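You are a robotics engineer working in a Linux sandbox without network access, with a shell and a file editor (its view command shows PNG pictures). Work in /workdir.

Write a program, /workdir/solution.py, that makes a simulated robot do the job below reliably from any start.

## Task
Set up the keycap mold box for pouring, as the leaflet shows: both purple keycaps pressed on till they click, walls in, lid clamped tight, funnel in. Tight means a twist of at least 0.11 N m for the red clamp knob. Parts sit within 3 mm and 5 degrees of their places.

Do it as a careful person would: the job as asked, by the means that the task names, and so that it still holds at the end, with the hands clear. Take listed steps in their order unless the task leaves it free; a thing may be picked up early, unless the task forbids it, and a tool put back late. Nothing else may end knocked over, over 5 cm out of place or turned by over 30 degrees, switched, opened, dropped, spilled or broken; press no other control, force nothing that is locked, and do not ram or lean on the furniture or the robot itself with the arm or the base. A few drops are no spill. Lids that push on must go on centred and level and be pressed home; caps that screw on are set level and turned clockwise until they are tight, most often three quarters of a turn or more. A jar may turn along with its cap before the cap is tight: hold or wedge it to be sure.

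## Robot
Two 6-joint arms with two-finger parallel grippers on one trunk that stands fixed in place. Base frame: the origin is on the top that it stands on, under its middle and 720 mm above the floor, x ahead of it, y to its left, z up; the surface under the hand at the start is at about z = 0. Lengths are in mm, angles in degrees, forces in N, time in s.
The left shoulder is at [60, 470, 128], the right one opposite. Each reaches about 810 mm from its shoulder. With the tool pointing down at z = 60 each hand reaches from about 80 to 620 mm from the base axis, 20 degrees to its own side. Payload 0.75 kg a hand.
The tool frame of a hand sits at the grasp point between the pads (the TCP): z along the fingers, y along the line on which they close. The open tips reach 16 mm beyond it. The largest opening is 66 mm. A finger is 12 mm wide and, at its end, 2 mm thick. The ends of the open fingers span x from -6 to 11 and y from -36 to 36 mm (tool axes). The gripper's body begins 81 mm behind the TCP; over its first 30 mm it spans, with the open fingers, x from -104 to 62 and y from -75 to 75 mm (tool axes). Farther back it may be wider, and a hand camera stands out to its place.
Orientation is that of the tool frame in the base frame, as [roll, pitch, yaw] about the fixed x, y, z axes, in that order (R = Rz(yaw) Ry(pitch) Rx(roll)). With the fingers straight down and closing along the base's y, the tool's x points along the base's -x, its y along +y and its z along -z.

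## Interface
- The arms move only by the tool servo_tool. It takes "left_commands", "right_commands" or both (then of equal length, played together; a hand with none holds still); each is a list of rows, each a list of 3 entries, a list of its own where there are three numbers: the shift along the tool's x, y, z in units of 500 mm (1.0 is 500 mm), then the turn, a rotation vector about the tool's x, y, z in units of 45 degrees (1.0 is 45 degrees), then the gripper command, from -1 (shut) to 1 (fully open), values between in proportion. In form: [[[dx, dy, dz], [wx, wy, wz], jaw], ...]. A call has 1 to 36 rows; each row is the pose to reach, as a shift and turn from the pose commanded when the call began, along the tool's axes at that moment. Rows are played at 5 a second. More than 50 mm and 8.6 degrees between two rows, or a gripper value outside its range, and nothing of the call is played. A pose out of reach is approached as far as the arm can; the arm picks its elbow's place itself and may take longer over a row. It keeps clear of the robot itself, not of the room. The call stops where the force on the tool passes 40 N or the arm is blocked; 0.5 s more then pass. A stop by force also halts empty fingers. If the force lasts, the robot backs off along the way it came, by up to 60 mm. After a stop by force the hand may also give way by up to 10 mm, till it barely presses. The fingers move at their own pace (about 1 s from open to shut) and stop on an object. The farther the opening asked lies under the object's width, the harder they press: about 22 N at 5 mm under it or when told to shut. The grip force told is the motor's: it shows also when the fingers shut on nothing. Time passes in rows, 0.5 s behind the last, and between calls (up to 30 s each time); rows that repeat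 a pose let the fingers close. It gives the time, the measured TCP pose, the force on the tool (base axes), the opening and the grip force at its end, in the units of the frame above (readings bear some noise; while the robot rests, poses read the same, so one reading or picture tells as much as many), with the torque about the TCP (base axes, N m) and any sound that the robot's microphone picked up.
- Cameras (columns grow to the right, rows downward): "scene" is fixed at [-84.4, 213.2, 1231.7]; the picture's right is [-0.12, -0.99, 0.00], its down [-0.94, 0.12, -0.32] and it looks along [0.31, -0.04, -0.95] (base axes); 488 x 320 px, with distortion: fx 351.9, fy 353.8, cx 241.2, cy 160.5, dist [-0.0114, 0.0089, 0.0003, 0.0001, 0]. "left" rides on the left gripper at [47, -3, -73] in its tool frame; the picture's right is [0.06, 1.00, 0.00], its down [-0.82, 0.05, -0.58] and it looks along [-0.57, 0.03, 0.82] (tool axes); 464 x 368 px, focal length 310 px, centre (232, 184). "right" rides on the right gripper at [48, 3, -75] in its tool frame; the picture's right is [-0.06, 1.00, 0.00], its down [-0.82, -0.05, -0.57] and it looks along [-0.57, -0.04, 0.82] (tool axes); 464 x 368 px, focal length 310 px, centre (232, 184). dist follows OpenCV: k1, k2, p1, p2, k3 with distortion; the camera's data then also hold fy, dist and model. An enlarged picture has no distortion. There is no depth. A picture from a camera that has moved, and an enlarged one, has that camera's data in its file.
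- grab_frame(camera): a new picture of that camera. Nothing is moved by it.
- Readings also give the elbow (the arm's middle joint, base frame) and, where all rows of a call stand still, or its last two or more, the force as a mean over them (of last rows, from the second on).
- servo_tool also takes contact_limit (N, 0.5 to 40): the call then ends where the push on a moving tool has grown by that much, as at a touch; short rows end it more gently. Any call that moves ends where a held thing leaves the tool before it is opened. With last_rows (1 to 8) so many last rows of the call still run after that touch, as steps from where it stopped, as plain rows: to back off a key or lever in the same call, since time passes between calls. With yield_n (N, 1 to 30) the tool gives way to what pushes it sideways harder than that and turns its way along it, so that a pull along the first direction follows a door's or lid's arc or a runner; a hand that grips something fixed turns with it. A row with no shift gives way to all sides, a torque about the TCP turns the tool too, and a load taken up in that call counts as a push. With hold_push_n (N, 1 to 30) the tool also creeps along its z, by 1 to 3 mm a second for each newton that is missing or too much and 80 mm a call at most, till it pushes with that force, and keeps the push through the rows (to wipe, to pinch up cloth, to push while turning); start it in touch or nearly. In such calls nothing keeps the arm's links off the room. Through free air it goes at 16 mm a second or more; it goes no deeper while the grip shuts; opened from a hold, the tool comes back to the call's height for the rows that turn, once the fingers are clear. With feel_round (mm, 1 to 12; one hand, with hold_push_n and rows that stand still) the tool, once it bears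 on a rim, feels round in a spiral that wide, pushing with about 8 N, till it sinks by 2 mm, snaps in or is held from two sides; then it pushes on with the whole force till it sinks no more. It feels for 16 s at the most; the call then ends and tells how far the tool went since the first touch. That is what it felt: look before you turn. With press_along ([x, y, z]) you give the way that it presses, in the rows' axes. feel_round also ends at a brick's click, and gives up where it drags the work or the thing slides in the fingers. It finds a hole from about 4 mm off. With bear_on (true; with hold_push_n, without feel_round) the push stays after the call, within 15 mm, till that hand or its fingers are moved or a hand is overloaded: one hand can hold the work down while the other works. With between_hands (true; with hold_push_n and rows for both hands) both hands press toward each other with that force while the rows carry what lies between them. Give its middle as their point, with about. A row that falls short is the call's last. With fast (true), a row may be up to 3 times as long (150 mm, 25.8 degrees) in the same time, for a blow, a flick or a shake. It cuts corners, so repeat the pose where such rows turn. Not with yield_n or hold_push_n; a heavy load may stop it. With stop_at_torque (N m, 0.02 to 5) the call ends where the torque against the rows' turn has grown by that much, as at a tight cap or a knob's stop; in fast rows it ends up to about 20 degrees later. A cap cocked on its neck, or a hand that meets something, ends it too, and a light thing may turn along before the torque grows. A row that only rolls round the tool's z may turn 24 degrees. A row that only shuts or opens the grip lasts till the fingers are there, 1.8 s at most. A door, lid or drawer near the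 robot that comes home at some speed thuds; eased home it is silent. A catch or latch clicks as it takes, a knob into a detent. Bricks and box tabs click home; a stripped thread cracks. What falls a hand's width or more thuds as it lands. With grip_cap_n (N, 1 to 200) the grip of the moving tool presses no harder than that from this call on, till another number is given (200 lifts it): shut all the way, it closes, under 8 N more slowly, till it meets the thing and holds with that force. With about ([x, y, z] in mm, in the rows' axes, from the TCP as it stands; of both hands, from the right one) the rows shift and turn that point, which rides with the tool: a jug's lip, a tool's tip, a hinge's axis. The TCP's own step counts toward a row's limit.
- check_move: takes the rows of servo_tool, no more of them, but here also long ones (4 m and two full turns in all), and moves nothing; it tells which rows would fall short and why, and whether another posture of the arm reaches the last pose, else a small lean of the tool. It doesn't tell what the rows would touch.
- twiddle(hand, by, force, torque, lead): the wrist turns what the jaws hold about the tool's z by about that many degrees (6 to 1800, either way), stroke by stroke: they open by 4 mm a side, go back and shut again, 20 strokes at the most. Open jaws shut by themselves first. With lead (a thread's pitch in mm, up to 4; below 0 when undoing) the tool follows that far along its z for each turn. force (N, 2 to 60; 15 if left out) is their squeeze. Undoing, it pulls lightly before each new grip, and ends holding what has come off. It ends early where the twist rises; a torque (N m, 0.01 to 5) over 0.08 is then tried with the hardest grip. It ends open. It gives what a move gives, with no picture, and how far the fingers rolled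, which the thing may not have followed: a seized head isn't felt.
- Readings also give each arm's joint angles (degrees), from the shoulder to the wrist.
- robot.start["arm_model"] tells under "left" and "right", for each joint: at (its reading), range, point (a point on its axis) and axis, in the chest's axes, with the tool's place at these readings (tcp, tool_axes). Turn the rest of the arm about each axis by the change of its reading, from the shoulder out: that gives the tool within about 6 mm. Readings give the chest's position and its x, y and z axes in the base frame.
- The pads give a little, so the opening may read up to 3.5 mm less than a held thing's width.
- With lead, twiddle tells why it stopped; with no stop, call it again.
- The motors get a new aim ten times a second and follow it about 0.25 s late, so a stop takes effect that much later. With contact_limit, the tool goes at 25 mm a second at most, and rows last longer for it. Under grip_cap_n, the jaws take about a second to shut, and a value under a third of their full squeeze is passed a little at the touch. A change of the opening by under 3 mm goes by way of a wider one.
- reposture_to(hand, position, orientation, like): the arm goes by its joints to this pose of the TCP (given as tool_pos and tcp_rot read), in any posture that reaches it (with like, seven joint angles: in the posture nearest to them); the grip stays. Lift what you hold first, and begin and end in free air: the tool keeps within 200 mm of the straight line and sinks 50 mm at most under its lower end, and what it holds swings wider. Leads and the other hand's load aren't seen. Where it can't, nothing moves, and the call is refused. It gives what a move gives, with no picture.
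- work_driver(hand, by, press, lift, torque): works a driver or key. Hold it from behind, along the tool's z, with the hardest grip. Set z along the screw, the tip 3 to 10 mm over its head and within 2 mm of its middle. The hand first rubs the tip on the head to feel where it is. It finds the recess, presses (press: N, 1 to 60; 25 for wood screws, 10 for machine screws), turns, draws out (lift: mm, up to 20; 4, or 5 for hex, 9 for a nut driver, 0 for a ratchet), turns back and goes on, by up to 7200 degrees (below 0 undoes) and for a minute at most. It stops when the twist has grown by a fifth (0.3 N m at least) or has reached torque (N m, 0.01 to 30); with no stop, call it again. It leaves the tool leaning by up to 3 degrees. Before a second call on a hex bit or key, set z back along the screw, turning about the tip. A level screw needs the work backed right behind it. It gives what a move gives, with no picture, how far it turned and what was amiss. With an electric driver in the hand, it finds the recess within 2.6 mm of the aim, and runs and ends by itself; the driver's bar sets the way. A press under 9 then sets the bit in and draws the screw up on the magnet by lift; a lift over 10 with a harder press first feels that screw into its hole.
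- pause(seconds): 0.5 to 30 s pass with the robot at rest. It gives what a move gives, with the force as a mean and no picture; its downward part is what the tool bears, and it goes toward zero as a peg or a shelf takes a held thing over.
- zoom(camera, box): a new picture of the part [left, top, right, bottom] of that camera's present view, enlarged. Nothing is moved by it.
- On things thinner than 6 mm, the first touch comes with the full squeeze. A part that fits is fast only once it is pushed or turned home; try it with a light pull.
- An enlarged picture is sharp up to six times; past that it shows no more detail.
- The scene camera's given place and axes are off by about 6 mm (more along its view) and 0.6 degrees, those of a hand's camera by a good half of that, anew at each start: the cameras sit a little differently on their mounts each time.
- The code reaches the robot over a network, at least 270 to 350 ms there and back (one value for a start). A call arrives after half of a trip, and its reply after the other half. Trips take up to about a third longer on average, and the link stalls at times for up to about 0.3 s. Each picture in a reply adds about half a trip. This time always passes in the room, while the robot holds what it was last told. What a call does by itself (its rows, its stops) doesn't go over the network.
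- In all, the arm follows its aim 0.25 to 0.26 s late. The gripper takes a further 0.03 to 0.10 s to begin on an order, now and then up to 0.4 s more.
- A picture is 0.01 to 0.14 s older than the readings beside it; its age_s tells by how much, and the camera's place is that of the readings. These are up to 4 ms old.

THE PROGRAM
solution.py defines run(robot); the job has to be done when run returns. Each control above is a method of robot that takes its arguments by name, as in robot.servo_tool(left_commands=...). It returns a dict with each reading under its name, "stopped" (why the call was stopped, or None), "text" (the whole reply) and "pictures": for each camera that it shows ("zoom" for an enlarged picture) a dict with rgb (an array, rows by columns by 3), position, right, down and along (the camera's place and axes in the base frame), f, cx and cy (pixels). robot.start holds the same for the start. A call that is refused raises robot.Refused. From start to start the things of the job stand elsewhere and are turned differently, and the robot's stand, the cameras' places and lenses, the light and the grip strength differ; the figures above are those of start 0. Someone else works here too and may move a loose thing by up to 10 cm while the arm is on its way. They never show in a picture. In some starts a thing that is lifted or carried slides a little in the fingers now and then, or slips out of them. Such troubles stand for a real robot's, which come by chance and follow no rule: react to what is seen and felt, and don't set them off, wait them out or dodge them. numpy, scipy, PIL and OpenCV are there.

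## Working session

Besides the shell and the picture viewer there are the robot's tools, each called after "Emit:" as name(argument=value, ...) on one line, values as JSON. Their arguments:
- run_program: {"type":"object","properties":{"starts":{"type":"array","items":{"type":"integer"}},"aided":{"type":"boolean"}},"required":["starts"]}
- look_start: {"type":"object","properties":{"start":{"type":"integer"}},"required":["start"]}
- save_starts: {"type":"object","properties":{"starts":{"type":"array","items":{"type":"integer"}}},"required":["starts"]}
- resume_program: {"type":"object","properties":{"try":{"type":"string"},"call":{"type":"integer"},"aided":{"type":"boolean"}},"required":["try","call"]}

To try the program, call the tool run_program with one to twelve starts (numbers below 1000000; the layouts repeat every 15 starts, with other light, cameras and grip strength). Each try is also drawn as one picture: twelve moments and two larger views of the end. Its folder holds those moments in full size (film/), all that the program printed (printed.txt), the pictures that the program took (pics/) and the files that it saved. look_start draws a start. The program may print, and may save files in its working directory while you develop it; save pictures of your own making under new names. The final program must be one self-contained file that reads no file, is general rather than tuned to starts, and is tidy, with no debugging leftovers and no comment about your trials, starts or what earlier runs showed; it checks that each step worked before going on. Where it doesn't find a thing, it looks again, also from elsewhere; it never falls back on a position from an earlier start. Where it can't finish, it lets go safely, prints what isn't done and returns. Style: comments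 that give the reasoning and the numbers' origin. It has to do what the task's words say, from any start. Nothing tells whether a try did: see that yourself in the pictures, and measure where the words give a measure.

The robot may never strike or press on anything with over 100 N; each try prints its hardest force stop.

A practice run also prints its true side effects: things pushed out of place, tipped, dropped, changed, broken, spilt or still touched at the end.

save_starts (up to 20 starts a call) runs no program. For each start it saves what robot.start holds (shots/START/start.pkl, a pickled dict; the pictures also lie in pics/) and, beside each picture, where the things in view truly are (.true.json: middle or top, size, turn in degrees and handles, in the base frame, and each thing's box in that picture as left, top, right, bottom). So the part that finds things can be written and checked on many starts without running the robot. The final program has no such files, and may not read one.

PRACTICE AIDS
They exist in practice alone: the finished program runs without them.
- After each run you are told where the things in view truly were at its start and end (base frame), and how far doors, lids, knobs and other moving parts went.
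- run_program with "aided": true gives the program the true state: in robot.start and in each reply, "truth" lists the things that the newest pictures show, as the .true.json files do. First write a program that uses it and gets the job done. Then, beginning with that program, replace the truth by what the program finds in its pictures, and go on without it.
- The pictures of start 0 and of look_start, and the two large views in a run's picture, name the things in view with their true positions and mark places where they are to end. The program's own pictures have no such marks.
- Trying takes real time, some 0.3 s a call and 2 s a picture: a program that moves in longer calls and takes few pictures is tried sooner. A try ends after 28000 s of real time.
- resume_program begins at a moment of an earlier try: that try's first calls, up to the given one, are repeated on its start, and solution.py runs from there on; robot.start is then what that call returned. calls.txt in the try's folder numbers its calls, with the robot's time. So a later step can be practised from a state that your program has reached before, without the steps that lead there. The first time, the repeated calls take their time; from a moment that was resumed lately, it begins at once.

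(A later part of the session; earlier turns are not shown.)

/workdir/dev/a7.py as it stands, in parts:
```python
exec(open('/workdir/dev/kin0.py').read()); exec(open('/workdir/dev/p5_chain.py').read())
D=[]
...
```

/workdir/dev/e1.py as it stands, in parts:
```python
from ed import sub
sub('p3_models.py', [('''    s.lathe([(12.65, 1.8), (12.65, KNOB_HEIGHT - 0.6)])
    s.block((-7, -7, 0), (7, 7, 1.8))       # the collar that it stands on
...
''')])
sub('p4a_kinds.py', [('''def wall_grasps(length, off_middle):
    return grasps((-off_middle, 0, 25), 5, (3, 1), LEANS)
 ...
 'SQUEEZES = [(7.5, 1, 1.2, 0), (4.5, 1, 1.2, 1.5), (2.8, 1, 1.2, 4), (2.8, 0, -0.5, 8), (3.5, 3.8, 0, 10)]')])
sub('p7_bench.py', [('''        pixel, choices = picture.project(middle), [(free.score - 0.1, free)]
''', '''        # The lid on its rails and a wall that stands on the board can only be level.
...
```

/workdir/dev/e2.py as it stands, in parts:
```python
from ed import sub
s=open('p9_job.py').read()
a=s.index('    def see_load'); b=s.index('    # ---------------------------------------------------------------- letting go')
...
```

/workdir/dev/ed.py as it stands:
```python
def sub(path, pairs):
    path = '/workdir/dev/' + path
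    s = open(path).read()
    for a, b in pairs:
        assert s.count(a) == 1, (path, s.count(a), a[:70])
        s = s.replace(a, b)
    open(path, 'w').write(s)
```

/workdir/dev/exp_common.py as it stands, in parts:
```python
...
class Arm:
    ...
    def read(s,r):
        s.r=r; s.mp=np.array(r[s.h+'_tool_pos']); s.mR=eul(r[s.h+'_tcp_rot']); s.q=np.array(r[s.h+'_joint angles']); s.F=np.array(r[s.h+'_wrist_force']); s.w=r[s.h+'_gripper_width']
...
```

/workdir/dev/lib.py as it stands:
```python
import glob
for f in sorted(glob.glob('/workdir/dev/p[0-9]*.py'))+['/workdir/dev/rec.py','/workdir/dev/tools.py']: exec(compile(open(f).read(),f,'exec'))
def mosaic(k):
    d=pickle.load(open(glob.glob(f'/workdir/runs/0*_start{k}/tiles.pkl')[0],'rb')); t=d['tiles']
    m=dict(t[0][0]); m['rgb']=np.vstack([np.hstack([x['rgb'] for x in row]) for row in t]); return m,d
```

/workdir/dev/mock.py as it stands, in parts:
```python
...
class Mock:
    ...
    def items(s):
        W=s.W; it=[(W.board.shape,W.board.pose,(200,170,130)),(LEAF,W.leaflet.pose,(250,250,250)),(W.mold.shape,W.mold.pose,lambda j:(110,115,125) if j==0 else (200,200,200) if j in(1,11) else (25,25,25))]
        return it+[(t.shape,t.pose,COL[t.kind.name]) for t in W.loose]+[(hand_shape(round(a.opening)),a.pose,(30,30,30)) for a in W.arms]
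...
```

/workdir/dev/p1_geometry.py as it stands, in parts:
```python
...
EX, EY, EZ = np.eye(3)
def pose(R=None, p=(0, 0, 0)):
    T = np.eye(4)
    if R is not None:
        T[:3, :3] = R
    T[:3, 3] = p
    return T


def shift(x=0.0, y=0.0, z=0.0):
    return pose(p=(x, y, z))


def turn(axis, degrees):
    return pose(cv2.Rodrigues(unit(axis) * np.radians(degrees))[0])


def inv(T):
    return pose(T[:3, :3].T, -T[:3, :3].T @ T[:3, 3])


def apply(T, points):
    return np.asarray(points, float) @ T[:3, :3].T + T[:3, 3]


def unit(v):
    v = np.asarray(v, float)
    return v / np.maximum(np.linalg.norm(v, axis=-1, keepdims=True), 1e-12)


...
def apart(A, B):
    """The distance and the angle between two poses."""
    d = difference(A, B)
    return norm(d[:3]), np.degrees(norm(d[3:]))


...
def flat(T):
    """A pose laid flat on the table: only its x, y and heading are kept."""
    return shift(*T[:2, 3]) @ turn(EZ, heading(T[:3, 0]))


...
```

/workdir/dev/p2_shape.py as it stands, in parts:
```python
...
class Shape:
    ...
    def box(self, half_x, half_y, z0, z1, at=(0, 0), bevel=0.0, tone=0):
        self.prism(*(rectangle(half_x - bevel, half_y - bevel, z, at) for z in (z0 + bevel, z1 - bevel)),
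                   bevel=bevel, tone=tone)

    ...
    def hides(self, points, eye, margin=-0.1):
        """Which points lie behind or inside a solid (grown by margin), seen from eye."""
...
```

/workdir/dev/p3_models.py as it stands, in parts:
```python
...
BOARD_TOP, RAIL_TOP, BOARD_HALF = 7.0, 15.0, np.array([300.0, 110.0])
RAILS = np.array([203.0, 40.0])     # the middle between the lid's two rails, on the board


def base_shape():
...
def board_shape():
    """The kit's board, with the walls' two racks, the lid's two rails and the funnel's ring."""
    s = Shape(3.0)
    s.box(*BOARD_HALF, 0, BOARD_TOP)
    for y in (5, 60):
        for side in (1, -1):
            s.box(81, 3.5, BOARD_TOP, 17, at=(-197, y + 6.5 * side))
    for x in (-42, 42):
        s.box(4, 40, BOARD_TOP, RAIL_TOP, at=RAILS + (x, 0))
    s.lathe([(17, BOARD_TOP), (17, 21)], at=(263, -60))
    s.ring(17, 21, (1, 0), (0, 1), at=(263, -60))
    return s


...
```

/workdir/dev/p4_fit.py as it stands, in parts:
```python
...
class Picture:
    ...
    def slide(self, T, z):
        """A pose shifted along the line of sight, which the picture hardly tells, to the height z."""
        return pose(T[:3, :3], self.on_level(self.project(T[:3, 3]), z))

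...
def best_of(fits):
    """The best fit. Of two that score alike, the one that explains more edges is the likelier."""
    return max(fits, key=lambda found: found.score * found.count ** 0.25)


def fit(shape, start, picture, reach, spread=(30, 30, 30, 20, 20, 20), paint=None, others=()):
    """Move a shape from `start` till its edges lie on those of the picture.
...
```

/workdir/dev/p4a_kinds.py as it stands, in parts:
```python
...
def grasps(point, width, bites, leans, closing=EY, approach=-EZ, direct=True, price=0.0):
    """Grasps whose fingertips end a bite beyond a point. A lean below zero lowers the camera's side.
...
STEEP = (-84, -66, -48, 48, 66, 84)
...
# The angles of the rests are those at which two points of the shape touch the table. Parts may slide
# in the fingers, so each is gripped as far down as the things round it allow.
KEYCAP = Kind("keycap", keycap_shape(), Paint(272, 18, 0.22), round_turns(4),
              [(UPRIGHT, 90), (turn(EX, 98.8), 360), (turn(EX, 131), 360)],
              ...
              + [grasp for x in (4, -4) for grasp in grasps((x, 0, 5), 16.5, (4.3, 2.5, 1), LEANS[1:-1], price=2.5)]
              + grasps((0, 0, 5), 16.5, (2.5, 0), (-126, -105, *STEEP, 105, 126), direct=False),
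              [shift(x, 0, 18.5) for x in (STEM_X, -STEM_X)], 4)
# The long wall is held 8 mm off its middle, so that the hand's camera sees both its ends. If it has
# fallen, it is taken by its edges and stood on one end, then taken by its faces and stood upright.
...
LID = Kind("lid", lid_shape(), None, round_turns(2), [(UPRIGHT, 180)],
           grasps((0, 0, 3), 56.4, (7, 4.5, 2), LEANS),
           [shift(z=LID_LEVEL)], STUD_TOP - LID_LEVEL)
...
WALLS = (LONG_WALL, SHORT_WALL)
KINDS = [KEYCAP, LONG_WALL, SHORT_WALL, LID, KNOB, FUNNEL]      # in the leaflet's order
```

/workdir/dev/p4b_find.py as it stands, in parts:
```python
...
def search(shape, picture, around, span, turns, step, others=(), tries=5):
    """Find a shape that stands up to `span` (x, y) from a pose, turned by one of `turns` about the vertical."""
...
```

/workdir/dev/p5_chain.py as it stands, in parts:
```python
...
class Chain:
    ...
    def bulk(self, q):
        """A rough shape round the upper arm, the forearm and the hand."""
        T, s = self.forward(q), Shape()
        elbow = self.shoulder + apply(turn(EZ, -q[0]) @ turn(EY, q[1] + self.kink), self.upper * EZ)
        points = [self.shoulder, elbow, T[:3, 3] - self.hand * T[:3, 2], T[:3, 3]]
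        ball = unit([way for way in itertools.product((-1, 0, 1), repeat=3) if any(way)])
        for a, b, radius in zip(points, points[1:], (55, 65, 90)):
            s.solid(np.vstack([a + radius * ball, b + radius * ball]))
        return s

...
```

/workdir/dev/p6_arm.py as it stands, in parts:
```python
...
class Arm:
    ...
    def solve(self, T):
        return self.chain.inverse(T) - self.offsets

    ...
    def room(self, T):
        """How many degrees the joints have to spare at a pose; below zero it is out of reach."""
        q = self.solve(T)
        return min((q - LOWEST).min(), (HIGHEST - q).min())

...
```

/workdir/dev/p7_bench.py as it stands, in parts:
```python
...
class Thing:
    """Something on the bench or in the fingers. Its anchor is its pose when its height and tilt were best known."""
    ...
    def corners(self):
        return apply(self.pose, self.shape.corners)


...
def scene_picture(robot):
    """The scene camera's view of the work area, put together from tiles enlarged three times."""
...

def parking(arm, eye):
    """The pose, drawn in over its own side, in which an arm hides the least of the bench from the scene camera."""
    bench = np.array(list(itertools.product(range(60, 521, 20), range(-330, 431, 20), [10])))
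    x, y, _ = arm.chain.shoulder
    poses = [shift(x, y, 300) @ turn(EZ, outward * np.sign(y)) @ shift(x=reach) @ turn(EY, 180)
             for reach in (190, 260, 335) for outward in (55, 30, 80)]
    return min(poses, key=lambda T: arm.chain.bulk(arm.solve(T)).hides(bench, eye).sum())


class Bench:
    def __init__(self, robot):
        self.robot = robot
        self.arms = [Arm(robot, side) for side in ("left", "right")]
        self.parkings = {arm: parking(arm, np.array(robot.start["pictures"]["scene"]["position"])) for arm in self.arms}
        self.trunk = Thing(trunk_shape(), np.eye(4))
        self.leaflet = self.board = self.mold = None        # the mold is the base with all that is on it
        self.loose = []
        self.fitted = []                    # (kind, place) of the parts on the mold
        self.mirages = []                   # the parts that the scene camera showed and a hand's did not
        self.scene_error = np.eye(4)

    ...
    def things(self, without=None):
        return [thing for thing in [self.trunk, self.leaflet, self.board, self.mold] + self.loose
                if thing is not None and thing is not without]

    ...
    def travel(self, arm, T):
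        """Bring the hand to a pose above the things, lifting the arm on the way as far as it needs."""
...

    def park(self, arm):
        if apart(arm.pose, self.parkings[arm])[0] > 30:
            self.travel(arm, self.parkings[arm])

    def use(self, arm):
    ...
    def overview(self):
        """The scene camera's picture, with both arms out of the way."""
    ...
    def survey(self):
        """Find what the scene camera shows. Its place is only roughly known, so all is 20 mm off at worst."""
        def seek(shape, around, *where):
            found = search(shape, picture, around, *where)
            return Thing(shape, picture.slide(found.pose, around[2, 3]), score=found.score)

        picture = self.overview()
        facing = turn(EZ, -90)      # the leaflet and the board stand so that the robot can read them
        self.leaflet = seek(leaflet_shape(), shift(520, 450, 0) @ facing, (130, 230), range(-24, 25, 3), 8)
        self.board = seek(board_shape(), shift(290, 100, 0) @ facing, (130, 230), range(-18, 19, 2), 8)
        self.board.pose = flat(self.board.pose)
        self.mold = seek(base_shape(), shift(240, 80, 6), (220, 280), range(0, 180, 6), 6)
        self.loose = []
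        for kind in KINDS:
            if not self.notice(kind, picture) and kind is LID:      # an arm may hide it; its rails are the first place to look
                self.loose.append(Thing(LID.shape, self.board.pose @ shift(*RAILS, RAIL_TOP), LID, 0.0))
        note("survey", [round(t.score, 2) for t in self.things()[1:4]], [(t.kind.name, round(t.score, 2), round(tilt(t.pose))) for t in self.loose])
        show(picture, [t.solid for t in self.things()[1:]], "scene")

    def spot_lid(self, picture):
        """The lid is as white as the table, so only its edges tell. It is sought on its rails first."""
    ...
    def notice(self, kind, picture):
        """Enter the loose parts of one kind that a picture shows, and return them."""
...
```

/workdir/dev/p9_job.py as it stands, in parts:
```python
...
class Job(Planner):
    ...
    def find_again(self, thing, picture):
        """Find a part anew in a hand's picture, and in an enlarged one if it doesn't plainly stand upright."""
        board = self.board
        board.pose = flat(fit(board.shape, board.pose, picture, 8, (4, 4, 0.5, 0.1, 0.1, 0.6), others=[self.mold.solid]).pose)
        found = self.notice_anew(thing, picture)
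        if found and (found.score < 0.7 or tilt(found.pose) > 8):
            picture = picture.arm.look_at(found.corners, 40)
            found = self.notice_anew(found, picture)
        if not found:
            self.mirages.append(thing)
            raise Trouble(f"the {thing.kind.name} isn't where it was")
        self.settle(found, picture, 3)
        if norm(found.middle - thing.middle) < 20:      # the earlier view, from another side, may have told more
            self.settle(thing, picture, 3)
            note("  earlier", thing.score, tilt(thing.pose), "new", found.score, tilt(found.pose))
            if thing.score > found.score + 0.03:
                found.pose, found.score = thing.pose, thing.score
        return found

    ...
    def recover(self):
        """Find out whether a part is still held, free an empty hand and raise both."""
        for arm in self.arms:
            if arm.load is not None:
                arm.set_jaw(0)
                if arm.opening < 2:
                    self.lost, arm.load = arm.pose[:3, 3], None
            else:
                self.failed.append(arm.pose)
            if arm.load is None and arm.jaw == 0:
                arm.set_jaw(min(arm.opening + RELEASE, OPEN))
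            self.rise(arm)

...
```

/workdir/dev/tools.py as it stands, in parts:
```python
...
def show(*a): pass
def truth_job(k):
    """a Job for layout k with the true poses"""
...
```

```bash
cd /workdir/dev; mkdir -p bak5; cp p*.py bak5/; python3 - <<'E'
from ed import sub
sub('p5_chain.py', [
('''        """A rough shape round the upper arm, the forearm and the hand."""
''','''        """A rough shape round the upper arm, its kink, the forearm and the hand."""
'''),
('''        elbow = self.shoulder + apply(turn(EZ, -q[0]) @ turn(EY, q[1] + self.kink), self.upper * EZ)
        points = [self.shoulder, elbow, T[:3, 3] - self.hand * T[:3, 2], T[:3, 3]]
''','''        upper = apply(turn(EY, self.kink), self.upper * EZ) * [0 * EZ, EZ, EX + EZ]
        points = [*apply(shift(*self.shoulder) @ turn(EZ, -q[0]) @ turn(EY, q[1]), upper), apply(T, -self.hand * EZ), T[:3, 3]]
'''),
('(55, 65, 90)','(35, 45, 45, 90)')])
sub('p3_models.py', [
('''RAILS = np.array([203.0, 40.0])     # the middle between the lid's two rails, on the board
''','''RAILS = np.array([203.0, 40.0])     # the middle between the lid's two rails, on the board
RACKS = np.array([[-197.0, 5.0], [-197.0, 60.0]])       # the middles of the walls' racks, which are 162 mm long
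'''),
('''    for y in (5, 60):
        for side in (1, -1):
            s.box(81, 3.5, BOARD_TOP, 17, at=(-197, y + 6.5 * side))
''','''    for rack, side in itertools.product(RACKS, (1, -1)):
        s.box(81, 3.5, BOARD_TOP, 17, at=rack + (0, 6.5 * side))
''')])
sub('p4a_kinds.py', [
('''# in the fingers, so each is gripped as far down as the things round it allow.
''','''# in the fingers, so each is gripped as far down as the things round it allow. A keycap that stands
# askew right beside something can be lifted out by its corners.
'''),
('''(-126, -105, *STEEP, 105, 126), direct=False),
''','''(-126, -105, *STEEP, 105, 126), direct=False)
              + grasps((0, 0, 5), 23, (4.3, 2.5), [0], unit(EX + EY), direct=False, price=3),
''')])
sub('p7_bench.py', [
('''def parking(arm, eye):
    """The pose, drawn in over its own side, in which an arm hides the least of the bench from the scene camera."""
    bench = np.array(list(itertools.product(range(60, 521, 20), range(-330, 431, 20), [10])))
    x, y, _ = arm.chain.shoulder
    poses = [shift(x, y, 300) @ turn(EZ, outward * np.sign(y)) @ shift(x=reach) @ turn(EY, 180)
             for reach in (190, 260, 335) for outward in (55, 30, 80)]
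    return min(poses, key=lambda T: arm.chain.bulk(arm.solve(T)).hides(bench, eye).sum())
''','''def parkings(arm, eye):
    """Poses, drawn in over its own side, in which an arm hides the least from the scene camera.

    That camera may stand behind the arm. What one pose hides counts more for the next, so that all gets seen.
    """
    x, y, _ = arm.chain.shoulder
    poses = [shift(x, y, height) @ turn(EZ, outward * np.sign(y)) @ shift(x=reach) @ turn(EY, 180)
             for height in (300, 360) for reach in (190, 260, 335) for outward in (55, 30, 80, 105, 130)]
    poses = [T for T in poses if arm.room(T) > 0]
    points = np.array([*itertools.product(range(60, 441, 20), range(-250, 471, 20), [10]),      # the kit and the leaflet
                       *((450 + z / 2, y, z) for y in range(250, 751, 50) for z in range(10, 270, 50))])
    hidden = np.array([arm.chain.bulk(arm.solve(T)).hides(points, eye) for T in poses])
    weights = np.ones(len(points))
    while True:
        best = np.argmin(hidden @ weights)
        weights += 4 * hidden[best]
        yield poses[best]
'''),
('''        self.parkings = {arm: parking(arm, np.array(robot.start["pictures"]["scene"]["position"])) for arm in self.arms}
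''','''        self.parkings = {arm: parkings(arm, np.array(robot.start["pictures"]["scene"]["position"])) for arm in self.arms}
'''),
('''    def park(self, arm):
        if apart(arm.pose, self.parkings[arm])[0] > 30:
            self.travel(arm, self.parkings[arm])
''','''    def park(self, arm, T=None):
        T = parking(arm) if T is None else T
        if apart(arm.pose, T)[0] > 30:
            self.travel(arm, T)
'''),
('''def parkings(arm, eye):
    """Poses, drawn in over its own side, in which an arm hides the least from the scene camera.
''','''def parking(arm, height=300, reach=190, outward=55):
    """A pose of the hand, drawn in over its own side."""
    x, y, _ = arm.chain.shoulder
    return shift(x, y, height) @ turn(EZ, outward * np.sign(y)) @ shift(x=reach) @ turn(EY, 180)


def parkings(arm, eye):
    """One pose after another in which an arm hides the least from the scene camera.
'''),
('''    x, y, _ = arm.chain.shoulder
    poses = [shift(x, y, height) @ turn(EZ, outward * np.sign(y)) @ shift(x=reach) @ turn(EY, 180)
             for height in (300, 360) for reach in (190, 260, 335) for outward in (55, 30, 80, 105, 130)]
''','''    poses = [parking(arm, *where) for where in itertools.product((300, 360), (190, 260, 335), (55, 30, 80, 105, 130))]
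'''),
('''        for arm in self.arms:
            self.park(arm)
        picture = scene_picture(self.robot)''','''        for arm in self.arms:
            self.park(arm, next(self.parkings[arm]))
        picture = scene_picture(self.robot)'''),
('''        def seek(shape, around, *where):
            found = search(shape, picture, around, *where)
            return Thing(shape, picture.slide(found.pose, around[2, 3]), score=found.score)

        picture = self.overview()
''','''        def seek(shape, around, *where):
            """A right fit scores over 0.6 and a wrong one about 0.3. Then the arms are moved for another picture."""
            fits = []
            while len(fits) < 3 and not (fits and best_of(fits).score > 0.55):
                if len(fits) == len(pictures):
                    pictures.append(self.overview())
                found = search(shape, pictures[len(fits)], around, *where)
                fits.append(found._replace(pose=pictures[len(fits)].slide(found.pose, around[2, 3])))
            return Thing(shape, best_of(fits).pose, score=best_of(fits).score)

        pictures = []
'''),
('''        for kind in KINDS:
            if not self.notice(kind, picture) and kind is LID:      # an arm may hide it; its rails are the first place to look
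                self.loose.append(Thing(LID.shape, self.board.pose @ shift(*RAILS, RAIL_TOP), LID, 0.0))
''','''        for picture in itertools.chain(pictures, (self.overview() for _ in range(2 - len(pictures)))):
            for kind in KINDS:
                self.notice(kind, picture)
            show(picture, [t.solid for t in self.things()[1:]], "scene")
            if len(self.loose) >= sum(len(kind.places) for kind in KINDS):
                break
        if all(thing.kind is not LID for thing in self.loose):      # its rails are the first place for a hand to look
            self.loose.append(Thing(LID.shape, self.board.pose @ shift(*RAILS, RAIL_TOP), LID, 0.0))
'''),
('''        show(picture, [t.solid for t in self.things()[1:]], "scene")

    def spot_lid''','''
    def locate_board(self, picture):
        """Fit the board anew in a hand's picture. Its racks tell best how the walls in them stand."""
        board = self.board
        board.pose = flat(fit(board.shape, board.pose, picture, 8, (4, 4, 0.5, 0.1, 0.1, 0.6), others=[self.mold.solid]).pose)
        for wall, (x, y) in itertools.product(self.loose, RACKS):
            along, across, _ = apply(inv(board.pose), wall.middle)
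            if wall.kind in WALLS and abs(along - x) < 81 and abs(across - y) < 10 and abs(wall.pose[2, 2]) > 0.9:
                wall.pose = board.pose @ shift(along, y, BOARD_TOP)

    def spot_lid'''),
])
sub('p9_job.py', [
('''        board = self.board
        board.pose = flat(fit(board.shape, board.pose, picture, 8, (4, 4, 0.5, 0.1, 0.1, 0.6), others=[self.mold.solid]).pose)
''','''        self.locate_board(picture)
''')])
E
cat > t48.py <<'E'
exec(open('/workdir/dev/lib.py').read())
J=truth_job(2)
bench = np.array(list(itertools.product(range(60, 441, 20), range(-250, 471, 20), [10])))
for k,(eye,s) in sorted(pickle.load(open('eyes.pkl','rb')).items()):
    for a in J.arms:
        g=parkings(a,eye); P=[next(g) for _ in range(3)]; H=np.array([a.chain.bulk(a.solve(T)).hides(bench,eye) for T in P])
        if H.any() or abs(P[0][0,3]-169)>5: print(k,a.side[0],eye.round(),*[T[:3,3].round() for T in P],H.mean(1).round(2),H[:2].all(0).mean().round(2))
E
python3 t48.py | sed 's/  */ /g'
```

```text
0 l [ -84. 213. 1232.] [252. 744. 300.] [252. 744. 300.] [252. 744. 300.] [0. 0. 0.] 0.0
1 l [ -75. 124. 1206.] [209. 683. 300.] [209. 683. 300.] [209. 683. 300.] [0. 0. 0.] 0.0
2 r [-425. -552. 781.] [-107. -669. 300.] [-107. -669. 300.] [-107. -669. 300.] [0. 0. 0.] 0.0
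4 r [-147. -536. 988.] [ 225. -565. 300.] [ 225. -565. 300.] [ 225. -565. 300.] [0. 0. 0.] 0.0
5 r [-301. -442. 998.] [ 225. -565. 300.] [ 225. -565. 300.] [ 225. -565. 300.] [0. 0. 0.] 0.0
6 l [-161. 132. 1258.] [252. 744. 300.] [252. 744. 300.] [252. 744. 300.] [0. 0. 0.] 0.0
7 l [ -89. 106. 1026.] [209. 683. 300.] [209. 683. 300.] [209. 683. 300.] [0. 0. 0.] 0.0
8 r [-588. -979. 757.] [-155. -727. 300.] [ 93. -657. 300.] [-155. -727. 300.] [0.06 0.12 0.06] 0.02
9 r [-168. -468. 1063.] [ 225. -565. 300.] [ 225. -565. 300.] [ 225. -565. 300.] [0. 0. 0.] 0.0
10 l [ -98. 163. 1081.] [209. 683. 300.] [209. 683. 300.] [209. 683. 300.] [0. 0. 0.] 0.0
11 r [-201. -434. 1050.] [ 225. -565. 300.] [ 225. -565. 300.] [ 225. -565. 300.] [0. 0. 0.] 0.0
12 l [ -31. 148. 1111.] [209. 683. 300.] [209. 683. 300.] [209. 683. 300.] [0. 0. 0.] 0.0
13 l [-127. 363. 1107.] [252. 744. 300.] [-155. 727. 300.] [350. 637. 300.] [0.02 0.02 0.01] 0.01
14 r [-318. -722. 749.] [-155. -727. 300.] [ 11. -654. 300.] [-155. -727. 300.] [0.05 0.12 0.05] 0.02
100 l [-296. 315. 1376.] [118. 800. 300.] [118. 800. 300.] [118. 800. 300.] [0.01 0.01 0.01] 0.01
101 l [-189. -41. 1180.] [-62. 615. 300.] [-62. 615. 300.] [-62. 615. 300.] [0. 0. 0.] 0.0
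102 l [ -20. 210. 1112.] [252. 744. 300.] [252. 744. 300.] [252. 744. 300.] [0. 0. 0.] 0.0
103 l [ -66. 808. 1021.] [-155. 727. 300.] [-155. 727. 300.] [118. 800. 300.] [0.14 0.14 0.21] 0.14
104 l [-109. 285. 1102.] [252. 744. 300.] [252. 744. 300.] [252. 744. 300.] [0. 0. 0.] 0.0
105 l [ -36. 364. 1110.] [252. 744. 300.] [-155. 727. 300.] [225. 565. 300.] [0.01 0.01 0.01] 0.01
106 l [ -97. 360. 1159.] [252. 744. 300.] [-155. 727. 300.] [350. 637. 300.] [0.01 0.02 0.01] 0.01
107 l [ -75. 240. 1229.] [252. 744. 300.] [252. 744. 300.] [252. 744. 300.] [0. 0. 0.] 0.0
109 r [-441. -608. 704.] [-107. -669. 300.] [-107. -669. 300.] [-107. -669. 300.] [0. 0. 0.] 0.0
111 l [-245. 207. 1228.] [252. 744. 300.] [252. 744. 300.] [252. 744. 300.] [0. 0. 0.] 0.0
112 l [ 2. 143. 1061.] [209. 683. 300.] [209. 683. 300.] [209. 683. 300.] [0. 0. 0.] 0.0
113 r [-390. -549. 858.] [-107. -669. 300.] [-107. -669. 300.] [-107. -669. 300.] [0. 0. 0.] 0.0
114 l [-104. 353. 1218.] [252. 744. 300.] [-155. 727. 300.] [350. 637. 300.] [0.01 0.01 0.01] 0.01
115 l [-105. 293. 1073.] [252. 744. 300.] [252. 744. 300.] [252. 744. 300.] [0. 0. 0.] 0.0
1003 l [-263. 156. 1211.] [252. 744. 300.] [252. 744. 300.] [252. 744. 300.] [0. 0. 0.] 0.0
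1004 l [-288. 58. 1220.] [209. 683. 300.] [209. 683. 300.] [209. 683. 300.] [0. 0. 0.] 0.0
1005 l [-105. 374. 1197.] [252. 744. 300.] [252. 744. 300.] [252. 744. 300.] [0.02 0.02 0.02] 0.02
1006 l [-142. -9. 1185.] [209. 683. 300.] [209. 683. 300.] [209. 683. 300.] [0. 0. 0.] 0.0
1007 l [ -97. 337. 1206.] [252. 744. 300.] [252. 744. 300.] [252. 744. 300.] [0.01 0.01 0.01] 0.01
1008 l [-125. 20. 1083.] [209. 683. 300.] [209. 683. 300.] [209. 683. 300.] [0. 0. 0.] 0.0
1009 l [-165. 153. 1035.] [209. 683. 300.] [209. 683. 300.] [209. 683. 300.] [0. 0. 0.] 0.0
1010 l [-138. 294. 1437.] [252. 744. 300.] [252. 744. 300.] [252. 744. 300.] [0.01 0.01 0.01] 0.01
1011 l [-151. 218. 1257.] [252. 744. 300.] [252. 744. 300.] [252. 744. 300.] [0. 0. 0.] 0.0
1014 l [-126. 205. 1106.] [252. 744. 300.] [252. 744. 300.] [252. 744. 300.] [0. 0. 0.] 0.0
2010 l [-139. 375. 1186.] [252. 744. 300.] [252. 744. 300.] [252. 744. 300.] [0.02 0.02 0.02] 0.02
2011 l [-119. 360. 1153.] [252. 744. 300.] [-155. 727. 300.] [350. 637. 300.] [0.02 0.02 0.01] 0.01
2012 l [ 34. 1015. 761.] [-155. 727. 300.] [-62. 615. 300.] [285. 600. 360.] [0.23 0.31 0.39] 0.16
2013 l [-172. 133. 1073.] [209. 683. 300.] [209. 683. 300.] [209. 683. 300.] [0. 0. 0.] 0.0
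2017 l [-167. -16. 1142.] [-62. 615. 300.] [-62. 615. 300.] [-62. 615. 300.] [0. 0. 0.] 0.0
2018 l [-213. 284. 1085.] [252. 744. 300.] [252. 744. 300.] [252. 744. 300.] [0. 0. 0.] 0.0
2020 l [ -63. 204. 1091.] [252. 744. 300.] [252. 744. 300.] [252. 744. 300.] [0. 0. 0.] 0.0
2021 l [-158. 371. 1084.] [252. 744. 300.] [350. 637. 300.] [-155. 727. 300.] [0.02 0.02 0.03] 0.02
2022 l [ 6. 201. 1118.] [209. 683. 300.] [209. 683. 300.] [209. 683. 300.] [0. 0. 0.] 0.0
2023 l [ -96. 362. 1236.] [252. 744. 300.] [252. 744. 300.] [350. 637. 300.] [0.02 0.02 0.01] 0.02
2024 r [-232. -686. 854.] [-155. -727. 300.] [ 350. -638. 300.] [-155. -727. 300.] [0.07 0.07 0.07] 0.06
3002 l [ -70. 345. 1212.] [252. 744. 300.] [-155. 727. 300.] [225. 565. 300.] [0.01 0.01 0.01] 0.01
3003 l [ -59. 146. 1110.] [209. 683. 300.] [209. 683. 300.] [209. 683. 300.] [0. 0. 0.] 0.0
3005 r [-109. -674. 897.] [-155. -727. 300.] [ 350. -638. 300.] [ 118. -800. 300.] [0.04 0.04 0.04] 0.03
3006 l [-177. 113. 1253.] [-107. 669. 300.] [-107. 669. 300.] [-107. 669. 300.] [0. 0. 0.] 0.0
3007 l [-114. 267. 1393.] [252. 744. 300.] [252. 744. 300.] [252. 744. 300.] [0. 0. 0.] 0.0
3008 r [-295. -431. 1017.] [ 225. -565. 300.] [ 225. -565. 300.] [ 225. -565. 300.] [0. 0. 0.] 0.0
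3009 l [-130. 448. 1085.] [118. 800. 300.] [252. 744. 300.] [-155. 727. 300.] [0.04 0.04 0.05] 0.04
3010 l [-109. 264. 1438.] [252. 744. 300.] [252. 744. 300.] [252. 744. 300.] [0. 0. 0.] 0.0
3012 l [ -44. 280. 1100.] [252. 744. 300.] [252. 744. 300.] [252. 744. 300.] [0. 0. 0.] 0.0
3013 l [-168. 356. 1218.] [252. 744. 300.] [-155. 727. 300.] [350. 637. 300.] [0.02 0.02 0.01] 0.02
3014 r [-306. -425. 1051.] [ 225. -565. 300.] [ 225. -565. 300.] [ 225. -565. 300.] [0. 0. 0.] 0.0
3015 l [-185. 278. 1066.] [252. 744. 300.] [252. 744. 300.] [252. 744. 300.] [0. 0. 0.] 0.0
3016 l [ -87. 273. 1184.] [252. 744. 300.] [252. 744. 300.] [252. 744. 300.] [0. 0. 0.] 0.0
3017 l [-107. 268. 1216.] [252. 744. 300.] [252. 744. 300.] [252. 744. 300.] [0. 0. 0.] 0.0
3018 r [-330. -442. 742.] [ 225. -565. 300.] [ 225. -565. 300.] [ 225. -565. 300.] [0. 0. 0.] 0.0
3020 r [-357. -670. 743.] [-155. -727. 300.] [-155. -727. 300.] [-155. -727. 300.] [0.01 0.01 0.01] 0.01
3021 l [-179. 12. 1246.] [209. 683. 300.] [209. 683. 300.] [209. 683. 300.] [0. 0. 0.] 0.0
3022 l [-131. 49. 1380.] [209. 683. 300.] [209. 683. 300.] [209. 683. 300.] [0. 0. 0.] 0.0
3023 r [-230. -414. 792.] [ 225. -565. 300.] [ 225. -565. 300.] [ 225. -565. 300.] [0. 0. 0.] 0.0
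3024 l [ -99. 353. 1109.] [252. 744. 300.] [-27. 793. 300.] [252. 744. 300.] [0.01 0.01 0.01] 0.01
3025 l [-140. 279. 1062.] [252. 744. 300.] [252. 744. 300.] [252. 744. 300.] [0. 0. 0.] 0.0
3026 l [-131. 102. 1117.] [209. 683. 300.] [209. 683. 300.] [209. 683. 300.] [0. 0. 0.] 0.0
3027 l [ -38. 221. 1108.] [252. 744. 300.] [252. 744. 300.] [252. 744. 300.] [0. 0. 0.] 0.0
3028 l [ -85. 464. 1210.] [252. 744. 300.] [-155. 727. 300.] [252. 744. 300.] [0.04 0.04 0.04] 0.03
3029 l [-254. 145. 1236.] [252. 744. 300.] [252. 744. 300.] [252. 744. 300.] [0. 0. 0.] 0.0
3030 l [ -96. 355. 1204.] [252. 744. 300.] [-155. 727. 300.] [350. 637. 300.] [0.01 0.01 0.01] 0.01
3031 l [ -68. 96. 1209.] [209. 683. 300.] [209. 683. 300.] [209. 683. 300.] [0. 0. 0.] 0.0
3032 l [ 15. 1027. 721.] [-155. 727. 300.] [285. 600. 360.] [-62. 615. 300.] [0.25 0.24 0.27] 0.13
3033 l [-317. 750. 724.] [350. 637. 300.] [ 93. 657. 300.] [-155. 727. 300.] [0.16 0.31 0.3 ] 0.05
3034 l [-173. 28. 1177.] [209. 683. 300.] [209. 683. 300.] [209. 683. 300.] [0. 0. 0.] 0.0
3035 l [-104. 67. 1227.] [209. 683. 300.] [209. 683. 300.] [209. 683. 300.] [0. 0. 0.] 0.0
3036 l [ -79. 445. 1121.] [252. 744. 300.] [-27. 793. 300.] [252. 744. 300.] [0.04 0.04 0.04] 0.03
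3037 r [-291. -633. 767.] [-155. -727. 300.] [-155. -727. 300.] [-155. -727. 300.] [0.01 0.01 0.01] 0.01
3038 l [ -79. 407. 1118.] [252. 744. 300.] [-155. 727. 300.] [350. 637. 300.] [0.03 0.03 0.02] 0.02
3039 l [ -56. 319. 1123.] [252. 744. 300.] [252. 744. 300.] [252. 744. 300.] [0.01 0.01 0.01] 0.01
3040 l [-152. 222. 1062.] [252. 744. 300.] [252. 744. 300.] [252. 744. 300.] [0. 0. 0.] 0.0
3041 l [ -69. 190. 1211.] [252. 744. 300.] [252. 744. 300.] [252. 744. 300.] [0. 0. 0.] 0.0
3042 l [-197. 172. 1058.] [252. 744. 300.] [252. 744. 300.] [252. 744. 300.] [0. 0. 0.] 0.0
3044 l [-289. 177. 1222.] [252. 744. 300.] [252. 744. 300.] [252. 744. 300.] [0. 0. 0.] 0.0
3045 l [-206. 196. 1193.] [252. 744. 300.] [252. 744. 300.] [252. 744. 300.] [0. 0. 0.] 0.0
3046 l [-163. 294. 1155.] [252. 744. 300.] [252. 744. 300.] [252. 744. 300.] [0.01 0.01 0.01] 0.01
3047 l [-243. 86. 1179.] [209. 683. 300.] [209. 683. 300.] [209. 683. 300.] [0. 0. 0.] 0.0
3048 l [ -44. 146. 1114.] [209. 683. 300.] [209. 683. 300.] [209. 683. 300.] [0. 0. 0.] 0.0
3049 r [-100. -635. 924.] [ 350. -638. 300.] [ 350. -638. 300.] [-155. -727. 300.] [0.01 0.01 0.01] 0.01
3051 l [-264. 330. 1205.] [252. 744. 300.] [118. 800. 300.] [252. 744. 300.] [0.01 0.01 0.01] 0.01
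3052 l [ -2. 253. 1061.] [252. 744. 300.] [252. 744. 300.] [252. 744. 300.] [0. 0. 0.] 0.0
3053 l [ -76. 225. 1133.] [252. 744. 300.] [252. 744. 300.] [252. 744. 300.] [0. 0. 0.] 0.0
3054 l [-139. 343. 1211.] [252. 744. 300.] [252. 744. 300.] [350. 637. 300.] [0.01 0.01 0.01] 0.01
3055 l [-115. 361. 1059.] [252. 744. 300.] [-155. 727. 300.] [350. 637. 300.] [0.01 0.02 0.01] 0.01
3056 l [-153. 232. 1108.] [252. 744. 300.] [252. 744. 300.] [252. 744. 300.] [0. 0. 0.] 0.0
3057 l [ 4. 271. 1111.] [252. 744. 300.] [252. 744. 300.] [252. 744. 300.] [0. 0. 0.] 0.0
3058 l [-110. 143. 1261.] [252. 744. 300.] [252. 744. 300.] [252. 744. 300.] [0. 0. 0.] 0.0
3059 r [-225. -711. 825.] [-155. -727. 300.] [ 350. -638. 300.] [-155. -727. 300.] [0.1 0.11 0.1 ] 0.09
3060 l [ -36. 414. 1204.] [252. 744. 300.] [-155. 727. 300.] [252. 744. 300.] [0.02 0.02 0.02] 0.02
3061 l [ -68. 95. 1209.] [209. 683. 300.] [209. 683. 300.] [209. 683. 300.] [0. 0. 0.] 0.0
3062 r [-466. -553. 733.] [ -62. -616. 300.] [ -62. -616. 300.] [ -62. -616. 300.] [0. 0. 0.] 0.0
3063 l [-123. 132. 1091.] [209. 683. 300.] [209. 683. 300.] [209. 683. 300.] [0. 0. 0.] 0.0
3064 l [-128. 159. 1050.] [209. 683. 300.] [209. 683. 300.] [209. 683. 300.] [0. 0. 0.] 0.0
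3065 l [-187. -29. 1196.] [209. 683. 300.] [209. 683. 300.] [209. 683. 300.] [0. 0. 0.] 0.0
3066 l [-140. 472. 1209.] [118. 800. 300.] [-155. 727. 300.] [252. 744. 300.] [0.05 0.05 0.05] 0.04
3067 l [ -12. 272. 1057.] [252. 744. 300.] [252. 744. 300.] [252. 744. 300.] [0. 0. 0.] 0.0
3068 l [-258. 191. 1189.] [252. 744. 300.] [252. 744. 300.] [252. 744. 300.] [0. 0. 0.] 0.0
3069 l [ -77. 469. 1188.] [252. 744. 300.] [-155. 727. 300.] [252. 744. 300.] [0.04 0.04 0.04] 0.04
3070 l [ -22. 150. 1100.] [209. 683. 300.] [209. 683. 300.] [209. 683. 300.] [0. 0. 0.] 0.0
3071 l [ -54. 319. 1124.] [252. 744. 300.] [252. 744. 300.] [252. 744. 300.] [0.01 0.01 0.01] 0.01
3072 l [-137. 270. 1074.] [252. 744. 300.] [252. 744. 300.] [252. 744. 300.] [0. 0. 0.] 0.0
3073 l [-187. 350. 1213.] [252. 744. 300.] [-155. 727. 300.] [350. 637. 300.] [0.02 0.02 0.01] 0.02
3074 l [-205. 11. 1240.] [209. 683. 300.] [209. 683. 300.] [209. 683. 300.] [0. 0. 0.] 0.0
3075 l [-111. 303. 1211.] [252. 744. 300.] [252. 744. 300.] [252. 744. 300.] [0.01 0.01 0.01] 0.01
3076 l [ -62. 124. 1209.] [209. 683. 300.] [209. 683. 300.] [209. 683. 300.] [0. 0. 0.] 0.0
3077 l [-288. 1492. 1291.] [-155. 727. 300.] [350. 637. 300.] [-27. 793. 300.] [0.26 0.33 0.36] 0.18
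3078 l [ -94. 31. 1094.] [209. 683. 300.] [209. 683. 300.] [209. 683. 300.] [0. 0. 0.] 0.0
3079 l [ -75. 273. 1185.] [252. 744. 300.] [252. 744. 300.] [252. 744. 300.] [0. 0. 0.] 0.0
3080 l [-144. -30. 1210.] [209. 683. 300.] [209. 683. 300.] [209. 683. 300.] [0. 0. 0.] 0.0
3081 l [-182. 1000. 1320.] [-155. 727. 300.] [-27. 793. 300.] [225. 565. 300.] [0.13 0.16 0.35] 0.11
3082 l [-153. 6. 1149.] [209. 683. 300.] [209. 683. 300.] [209. 683. 300.] [0. 0. 0.] 0.0
3083 l [ -70. 173. 1132.] [252. 744. 300.] [252. 744. 300.] [252. 744. 300.] [0. 0. 0.] 0.0
3084 l [ -69. 181. 1120.] [252. 744. 300.] [252. 744. 300.] [252. 744. 300.] [0. 0. 0.] 0.0
3085 l [-250. 858. 682.] [350. 637. 300.] [169. 626. 300.] [118. 800. 300.] [0.25 0.41 0.24] 0.07
3086 l [ -96. 238. 1125.] [252. 744. 300.] [252. 744. 300.] [252. 744. 300.] [0. 0. 0.] 0.0
3087 r [-294. -504. 674.] [-107. -669. 300.] [-107. -669. 300.] [-107. -669. 300.] [0. 0. 0.] 0.0
3088 r [-291. -612. 891.] [ 350. -638. 300.] [-155. -727. 300.] [ 350. -638. 300.] [0.01 0.01 0.01] 0.01
3089 l [-318. 59. 1208.] [209. 683. 300.] [209. 683. 300.] [209. 683. 300.] [0. 0. 0.] 0.0
3090 l [ -58. 156. 1238.] [209. 683. 300.] [209. 683. 300.] [209. 683. 300.] [0. 0. 0.] 0.0
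3091 l [ 3. 489. 1044.] [252. 744. 300.] [-27. 793. 300.] [252. 744. 300.] [0.04 0.05 0.04] 0.04
3092 l [-136. 250. 1210.] [252. 744. 300.] [252. 744. 300.] [252. 744. 300.] [0. 0. 0.] 0.0
3093 l [-148. 64. 1079.] [209. 683. 300.] [209. 683. 300.] [209. 683. 300.] [0. 0. 0.] 0.0
3094 r [-148. -657. 881.] [ 350. -638. 300.] [ -27. -794. 300.] [ 252. -745. 300.] [0.04 0.04 0.04] 0.03
3096 l [-160. 148. 1258.] [252. 744. 300.] [252. 744. 300.] [252. 744. 300.] [0. 0. 0.] 0.0
3097 l [ -1. 199. 1185.] [209. 683. 300.] [209. 683. 300.] [209. 683. 300.] [0. 0. 0.] 0.0
3098 l [ -77. 256. 1241.] [252. 744. 300.] [252. 744. 300.] [252. 744. 300.] [0. 0. 0.] 0.0
3099 l [-150. 490. 1068.] [-27. 793. 300.] [252. 744. 300.] [-155. 727. 300.] [0.06 0.07 0.07] 0.06
```

```bash
cd /workdir/dev; ls; wc -l p*.py rec.py; cat build.sh; cat rec.py
```

```text
a1.py
a2.py
a3.pkl
a3.py
a3b.py
a3c.py
a4.py
a5.py
a6.py
a7.py
a8.py
a9.py
ba0.py
bak
bak2
bak3
bak4
bak5
build.sh
e1.py
e2.py
ed.py
exp1.py
exp10.py
exp2.py
exp3.py
exp4.py
exp5.py
exp6.py
exp7.py
exp8.py
exp9.py
exp_common.py
eyes.pkl
k1.py
kin0.py
lib.py
mkres.py
mock.py
mounts.pkl
n.sh
p0_head.py
p1_geometry.py
p2_shape.py
p3_models.py
p4_fit.py
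p4a_kinds.py
p4b_find.py
p5_chain.py
p6_arm.py
p7_bench.py
p8_job.py
p9_job.py
rec.py
res.py
sheet.py
st.py
t1.py
t10.py
t2.py
t20.py
t21.py
t22.py
t23.py
t24.py
t25.py
t26.py
t27.py
t28.py
t29.py
t3.py
t30.py
t31.py
t4.py
t40.py
t41.py
t42.py
t43.py
t44.py
t45.py
t45b.py
t46.py
t47.py
t48.py
t49.py
t5.py
t6.py
t7.py
t8.py
t9.py
t_base.py
t_base2.py
t_fing.py
t_fing2.py
t_parts.py
t_survey.py
tools.py
z1.py
z2.py
    10 p0_head.py
    97 p1_geometry.py
   149 p2_shape.py
   173 p3_models.py
   194 p4_fit.py
   103 p4a_kinds.py
   127 p4b_find.py
    46 p5_chain.py
   189 p6_arm.py
   421 p7_bench.py
   168 p8_job.py
   597 p9_job.py
    56 rec.py
  2330 total
#!/bin/bash
# build.sh extra... : library modules + extras -> solution.py
cd /workdir/dev
python3 - "$@" <<'P'
import sys,glob
parts=[open(f).read().strip('\n') for f in sorted(glob.glob('p[0-9]*.py'))+sys.argv[1:]]
open('/workdir/solution.py','w').write('\n\n\n'.join(parts)+'\n')
P
python3 -m pyflakes /workdir/solution.py 2>/dev/null | head; python3 -c "import ast;ast.parse(open('/workdir/solution.py').read())"


import pickle, time, os
LOG = []
class Rec:
    """development recorder"""
    def __init__(s, robot): s._r = robot; s.start = robot.start; s.Refused = robot.Refused; s.truth = {}; s.note(robot.start); s.n = 0
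    def note(s, r):
        for a in (r.get('truth') or []): s.truth[(a['name'], a.get('id', tuple(np.round(a['centre'], -1))))] = a
    def __getattr__(s, name):
        f = getattr(s._r, name)
        def call(**kw):
            r = f(**kw); s.n += 1; s.last = r
            LOG.append(dict(n=s.n, call=name, kw={k: v for k, v in kw.items() if 'commands' not in k}, r={k: v for k, v in r.items() if k != 'pictures'}))
            return r
        return call
def keep(name, obj): pickle.dump(obj, open(name + '.pkl', 'wb'))
def pic_data(p): return dict(rgb=p.rgb, f=p.f, cx=p.centre[0] + .5, cy=p.centre[1] + .5, position=p.eye, right=p.camera[:3, 0], down=p.camera[:3, 1], along=p.camera[:3, 2])
np.set_printoptions(precision=2, suppress=True, linewidth=200)
def tool_at(x, y, z, yaw=0, lean=0): return shift(x, y, z) @ turn(EZ, yaw) @ turn(EY, 180 + lean)
def d6(A, B): return difference(A, B) * [1, 1, 1, 57.3, 57.3, 57.3]
NOTES = []
ROBOT = []
def note(*a):
    with open('notes.txt', 'a') as f: print(ROBOT[0].n if ROBOT else '', *[round(float(x), 2) if isinstance(x, float) else x for x in a], file=f)
SHOWN = []
def show(picture, items, text=''):
    k = len(SHOWN); SHOWN.append(1); im = cv2.resize(picture.rgb, None, fx=1.5, fy=1.5, interpolation=cv2.INTER_CUBIC)
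    for j, (shape, T) in enumerate(items):
        pl, px, ac, to, rim, _ = visible_edges(shape, T, picture, [it for i, it in enumerate(items) if i != j])
        for p in px[::2]: cv2.circle(im, tuple(np.round(((p + 0.5) * 1.5 - 0.5) * 16).astype(int)), 13, [(0, 255, 0), (255, 255, 0), (255, 0, 255), (0, 255, 255)][j % 4], -1, cv2.LINE_AA, 4)
    cv2.putText(im, f'{k} {text}', (4, im.shape[0] - 8), 0, .6, (255, 255, 255), 2)
    cv2.imwrite(f'v{k:03d}.jpg', im[:, :, ::-1]); note(f'v{k:03d}', text)
    keep(f'v{k:03d}', dict(pic=pic_data(picture), items=[T for s, T in items], tool=picture.blockers[0][1] if picture.arm else None, opening=2 * abs(picture.blockers[0][0].edges[0, 1]) if picture.arm else None, text=text))

NAMES = {'keycap': 'keycap', 'long wall': 'long mold', 'short wall': 'short mold', 'lid': 'mold lid', 'knob': 'knob', 'funnel': 'funnel'}
def truth(thing, arm, mold=None, held=None):
    tr = ROBOT[0].last.get('truth')
    if not tr: return
    mid = thing.middle if mold is None else apply(arm.pose, thing.middle if held is None else apply(held, thing.kind.middle))
    c = [a for a in tr if NAMES[thing.kind.name] in a['name']]
    if not c: return
    a = min(c, key=lambda a: norm(mid - a['centre'])); b = [b for b in tr if 'box base' in b['name']]
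    if mold is None or not b: return note('    TRUE', a['centre'], a['yaw'], a['tilt'], 'est-true', mid - a['centre'])
    b = b[0]; rel = apply(turn(EZ, -b['yaw']), np.array(a['centre']) - b['centre']) + [0, 0, 33]
    note('    TRUE rel', rel, 'yaw', a['yaw'] - b['yaw'], 'tilt', a['tilt'], 'base', b['centre'], b['yaw'], b['tilt'], 'est rel', apply(inv(mold.pose), mid))
DUMPS = []
def dump(J):
    DUMPS.append(1)
    if J.mold is None: return
    keep(f'state{len(DUMPS)}', dict(arms=[dict(offsets=a.offsets, mount=a.mount, joints=a.joints) for a in J.arms], leaflet=J.leaflet.pose, board=J.board.pose, mold=J.mold.pose,
        loose=[(t.kind.name, t.pose, t.score) for t in J.loose], fitted=[(k.name, p) for k, p in J.fitted]))
def run(robot):
    robot = Rec(robot); ROBOT.append(robot)
    try: work(robot)
    finally: keep('log', LOG)
```

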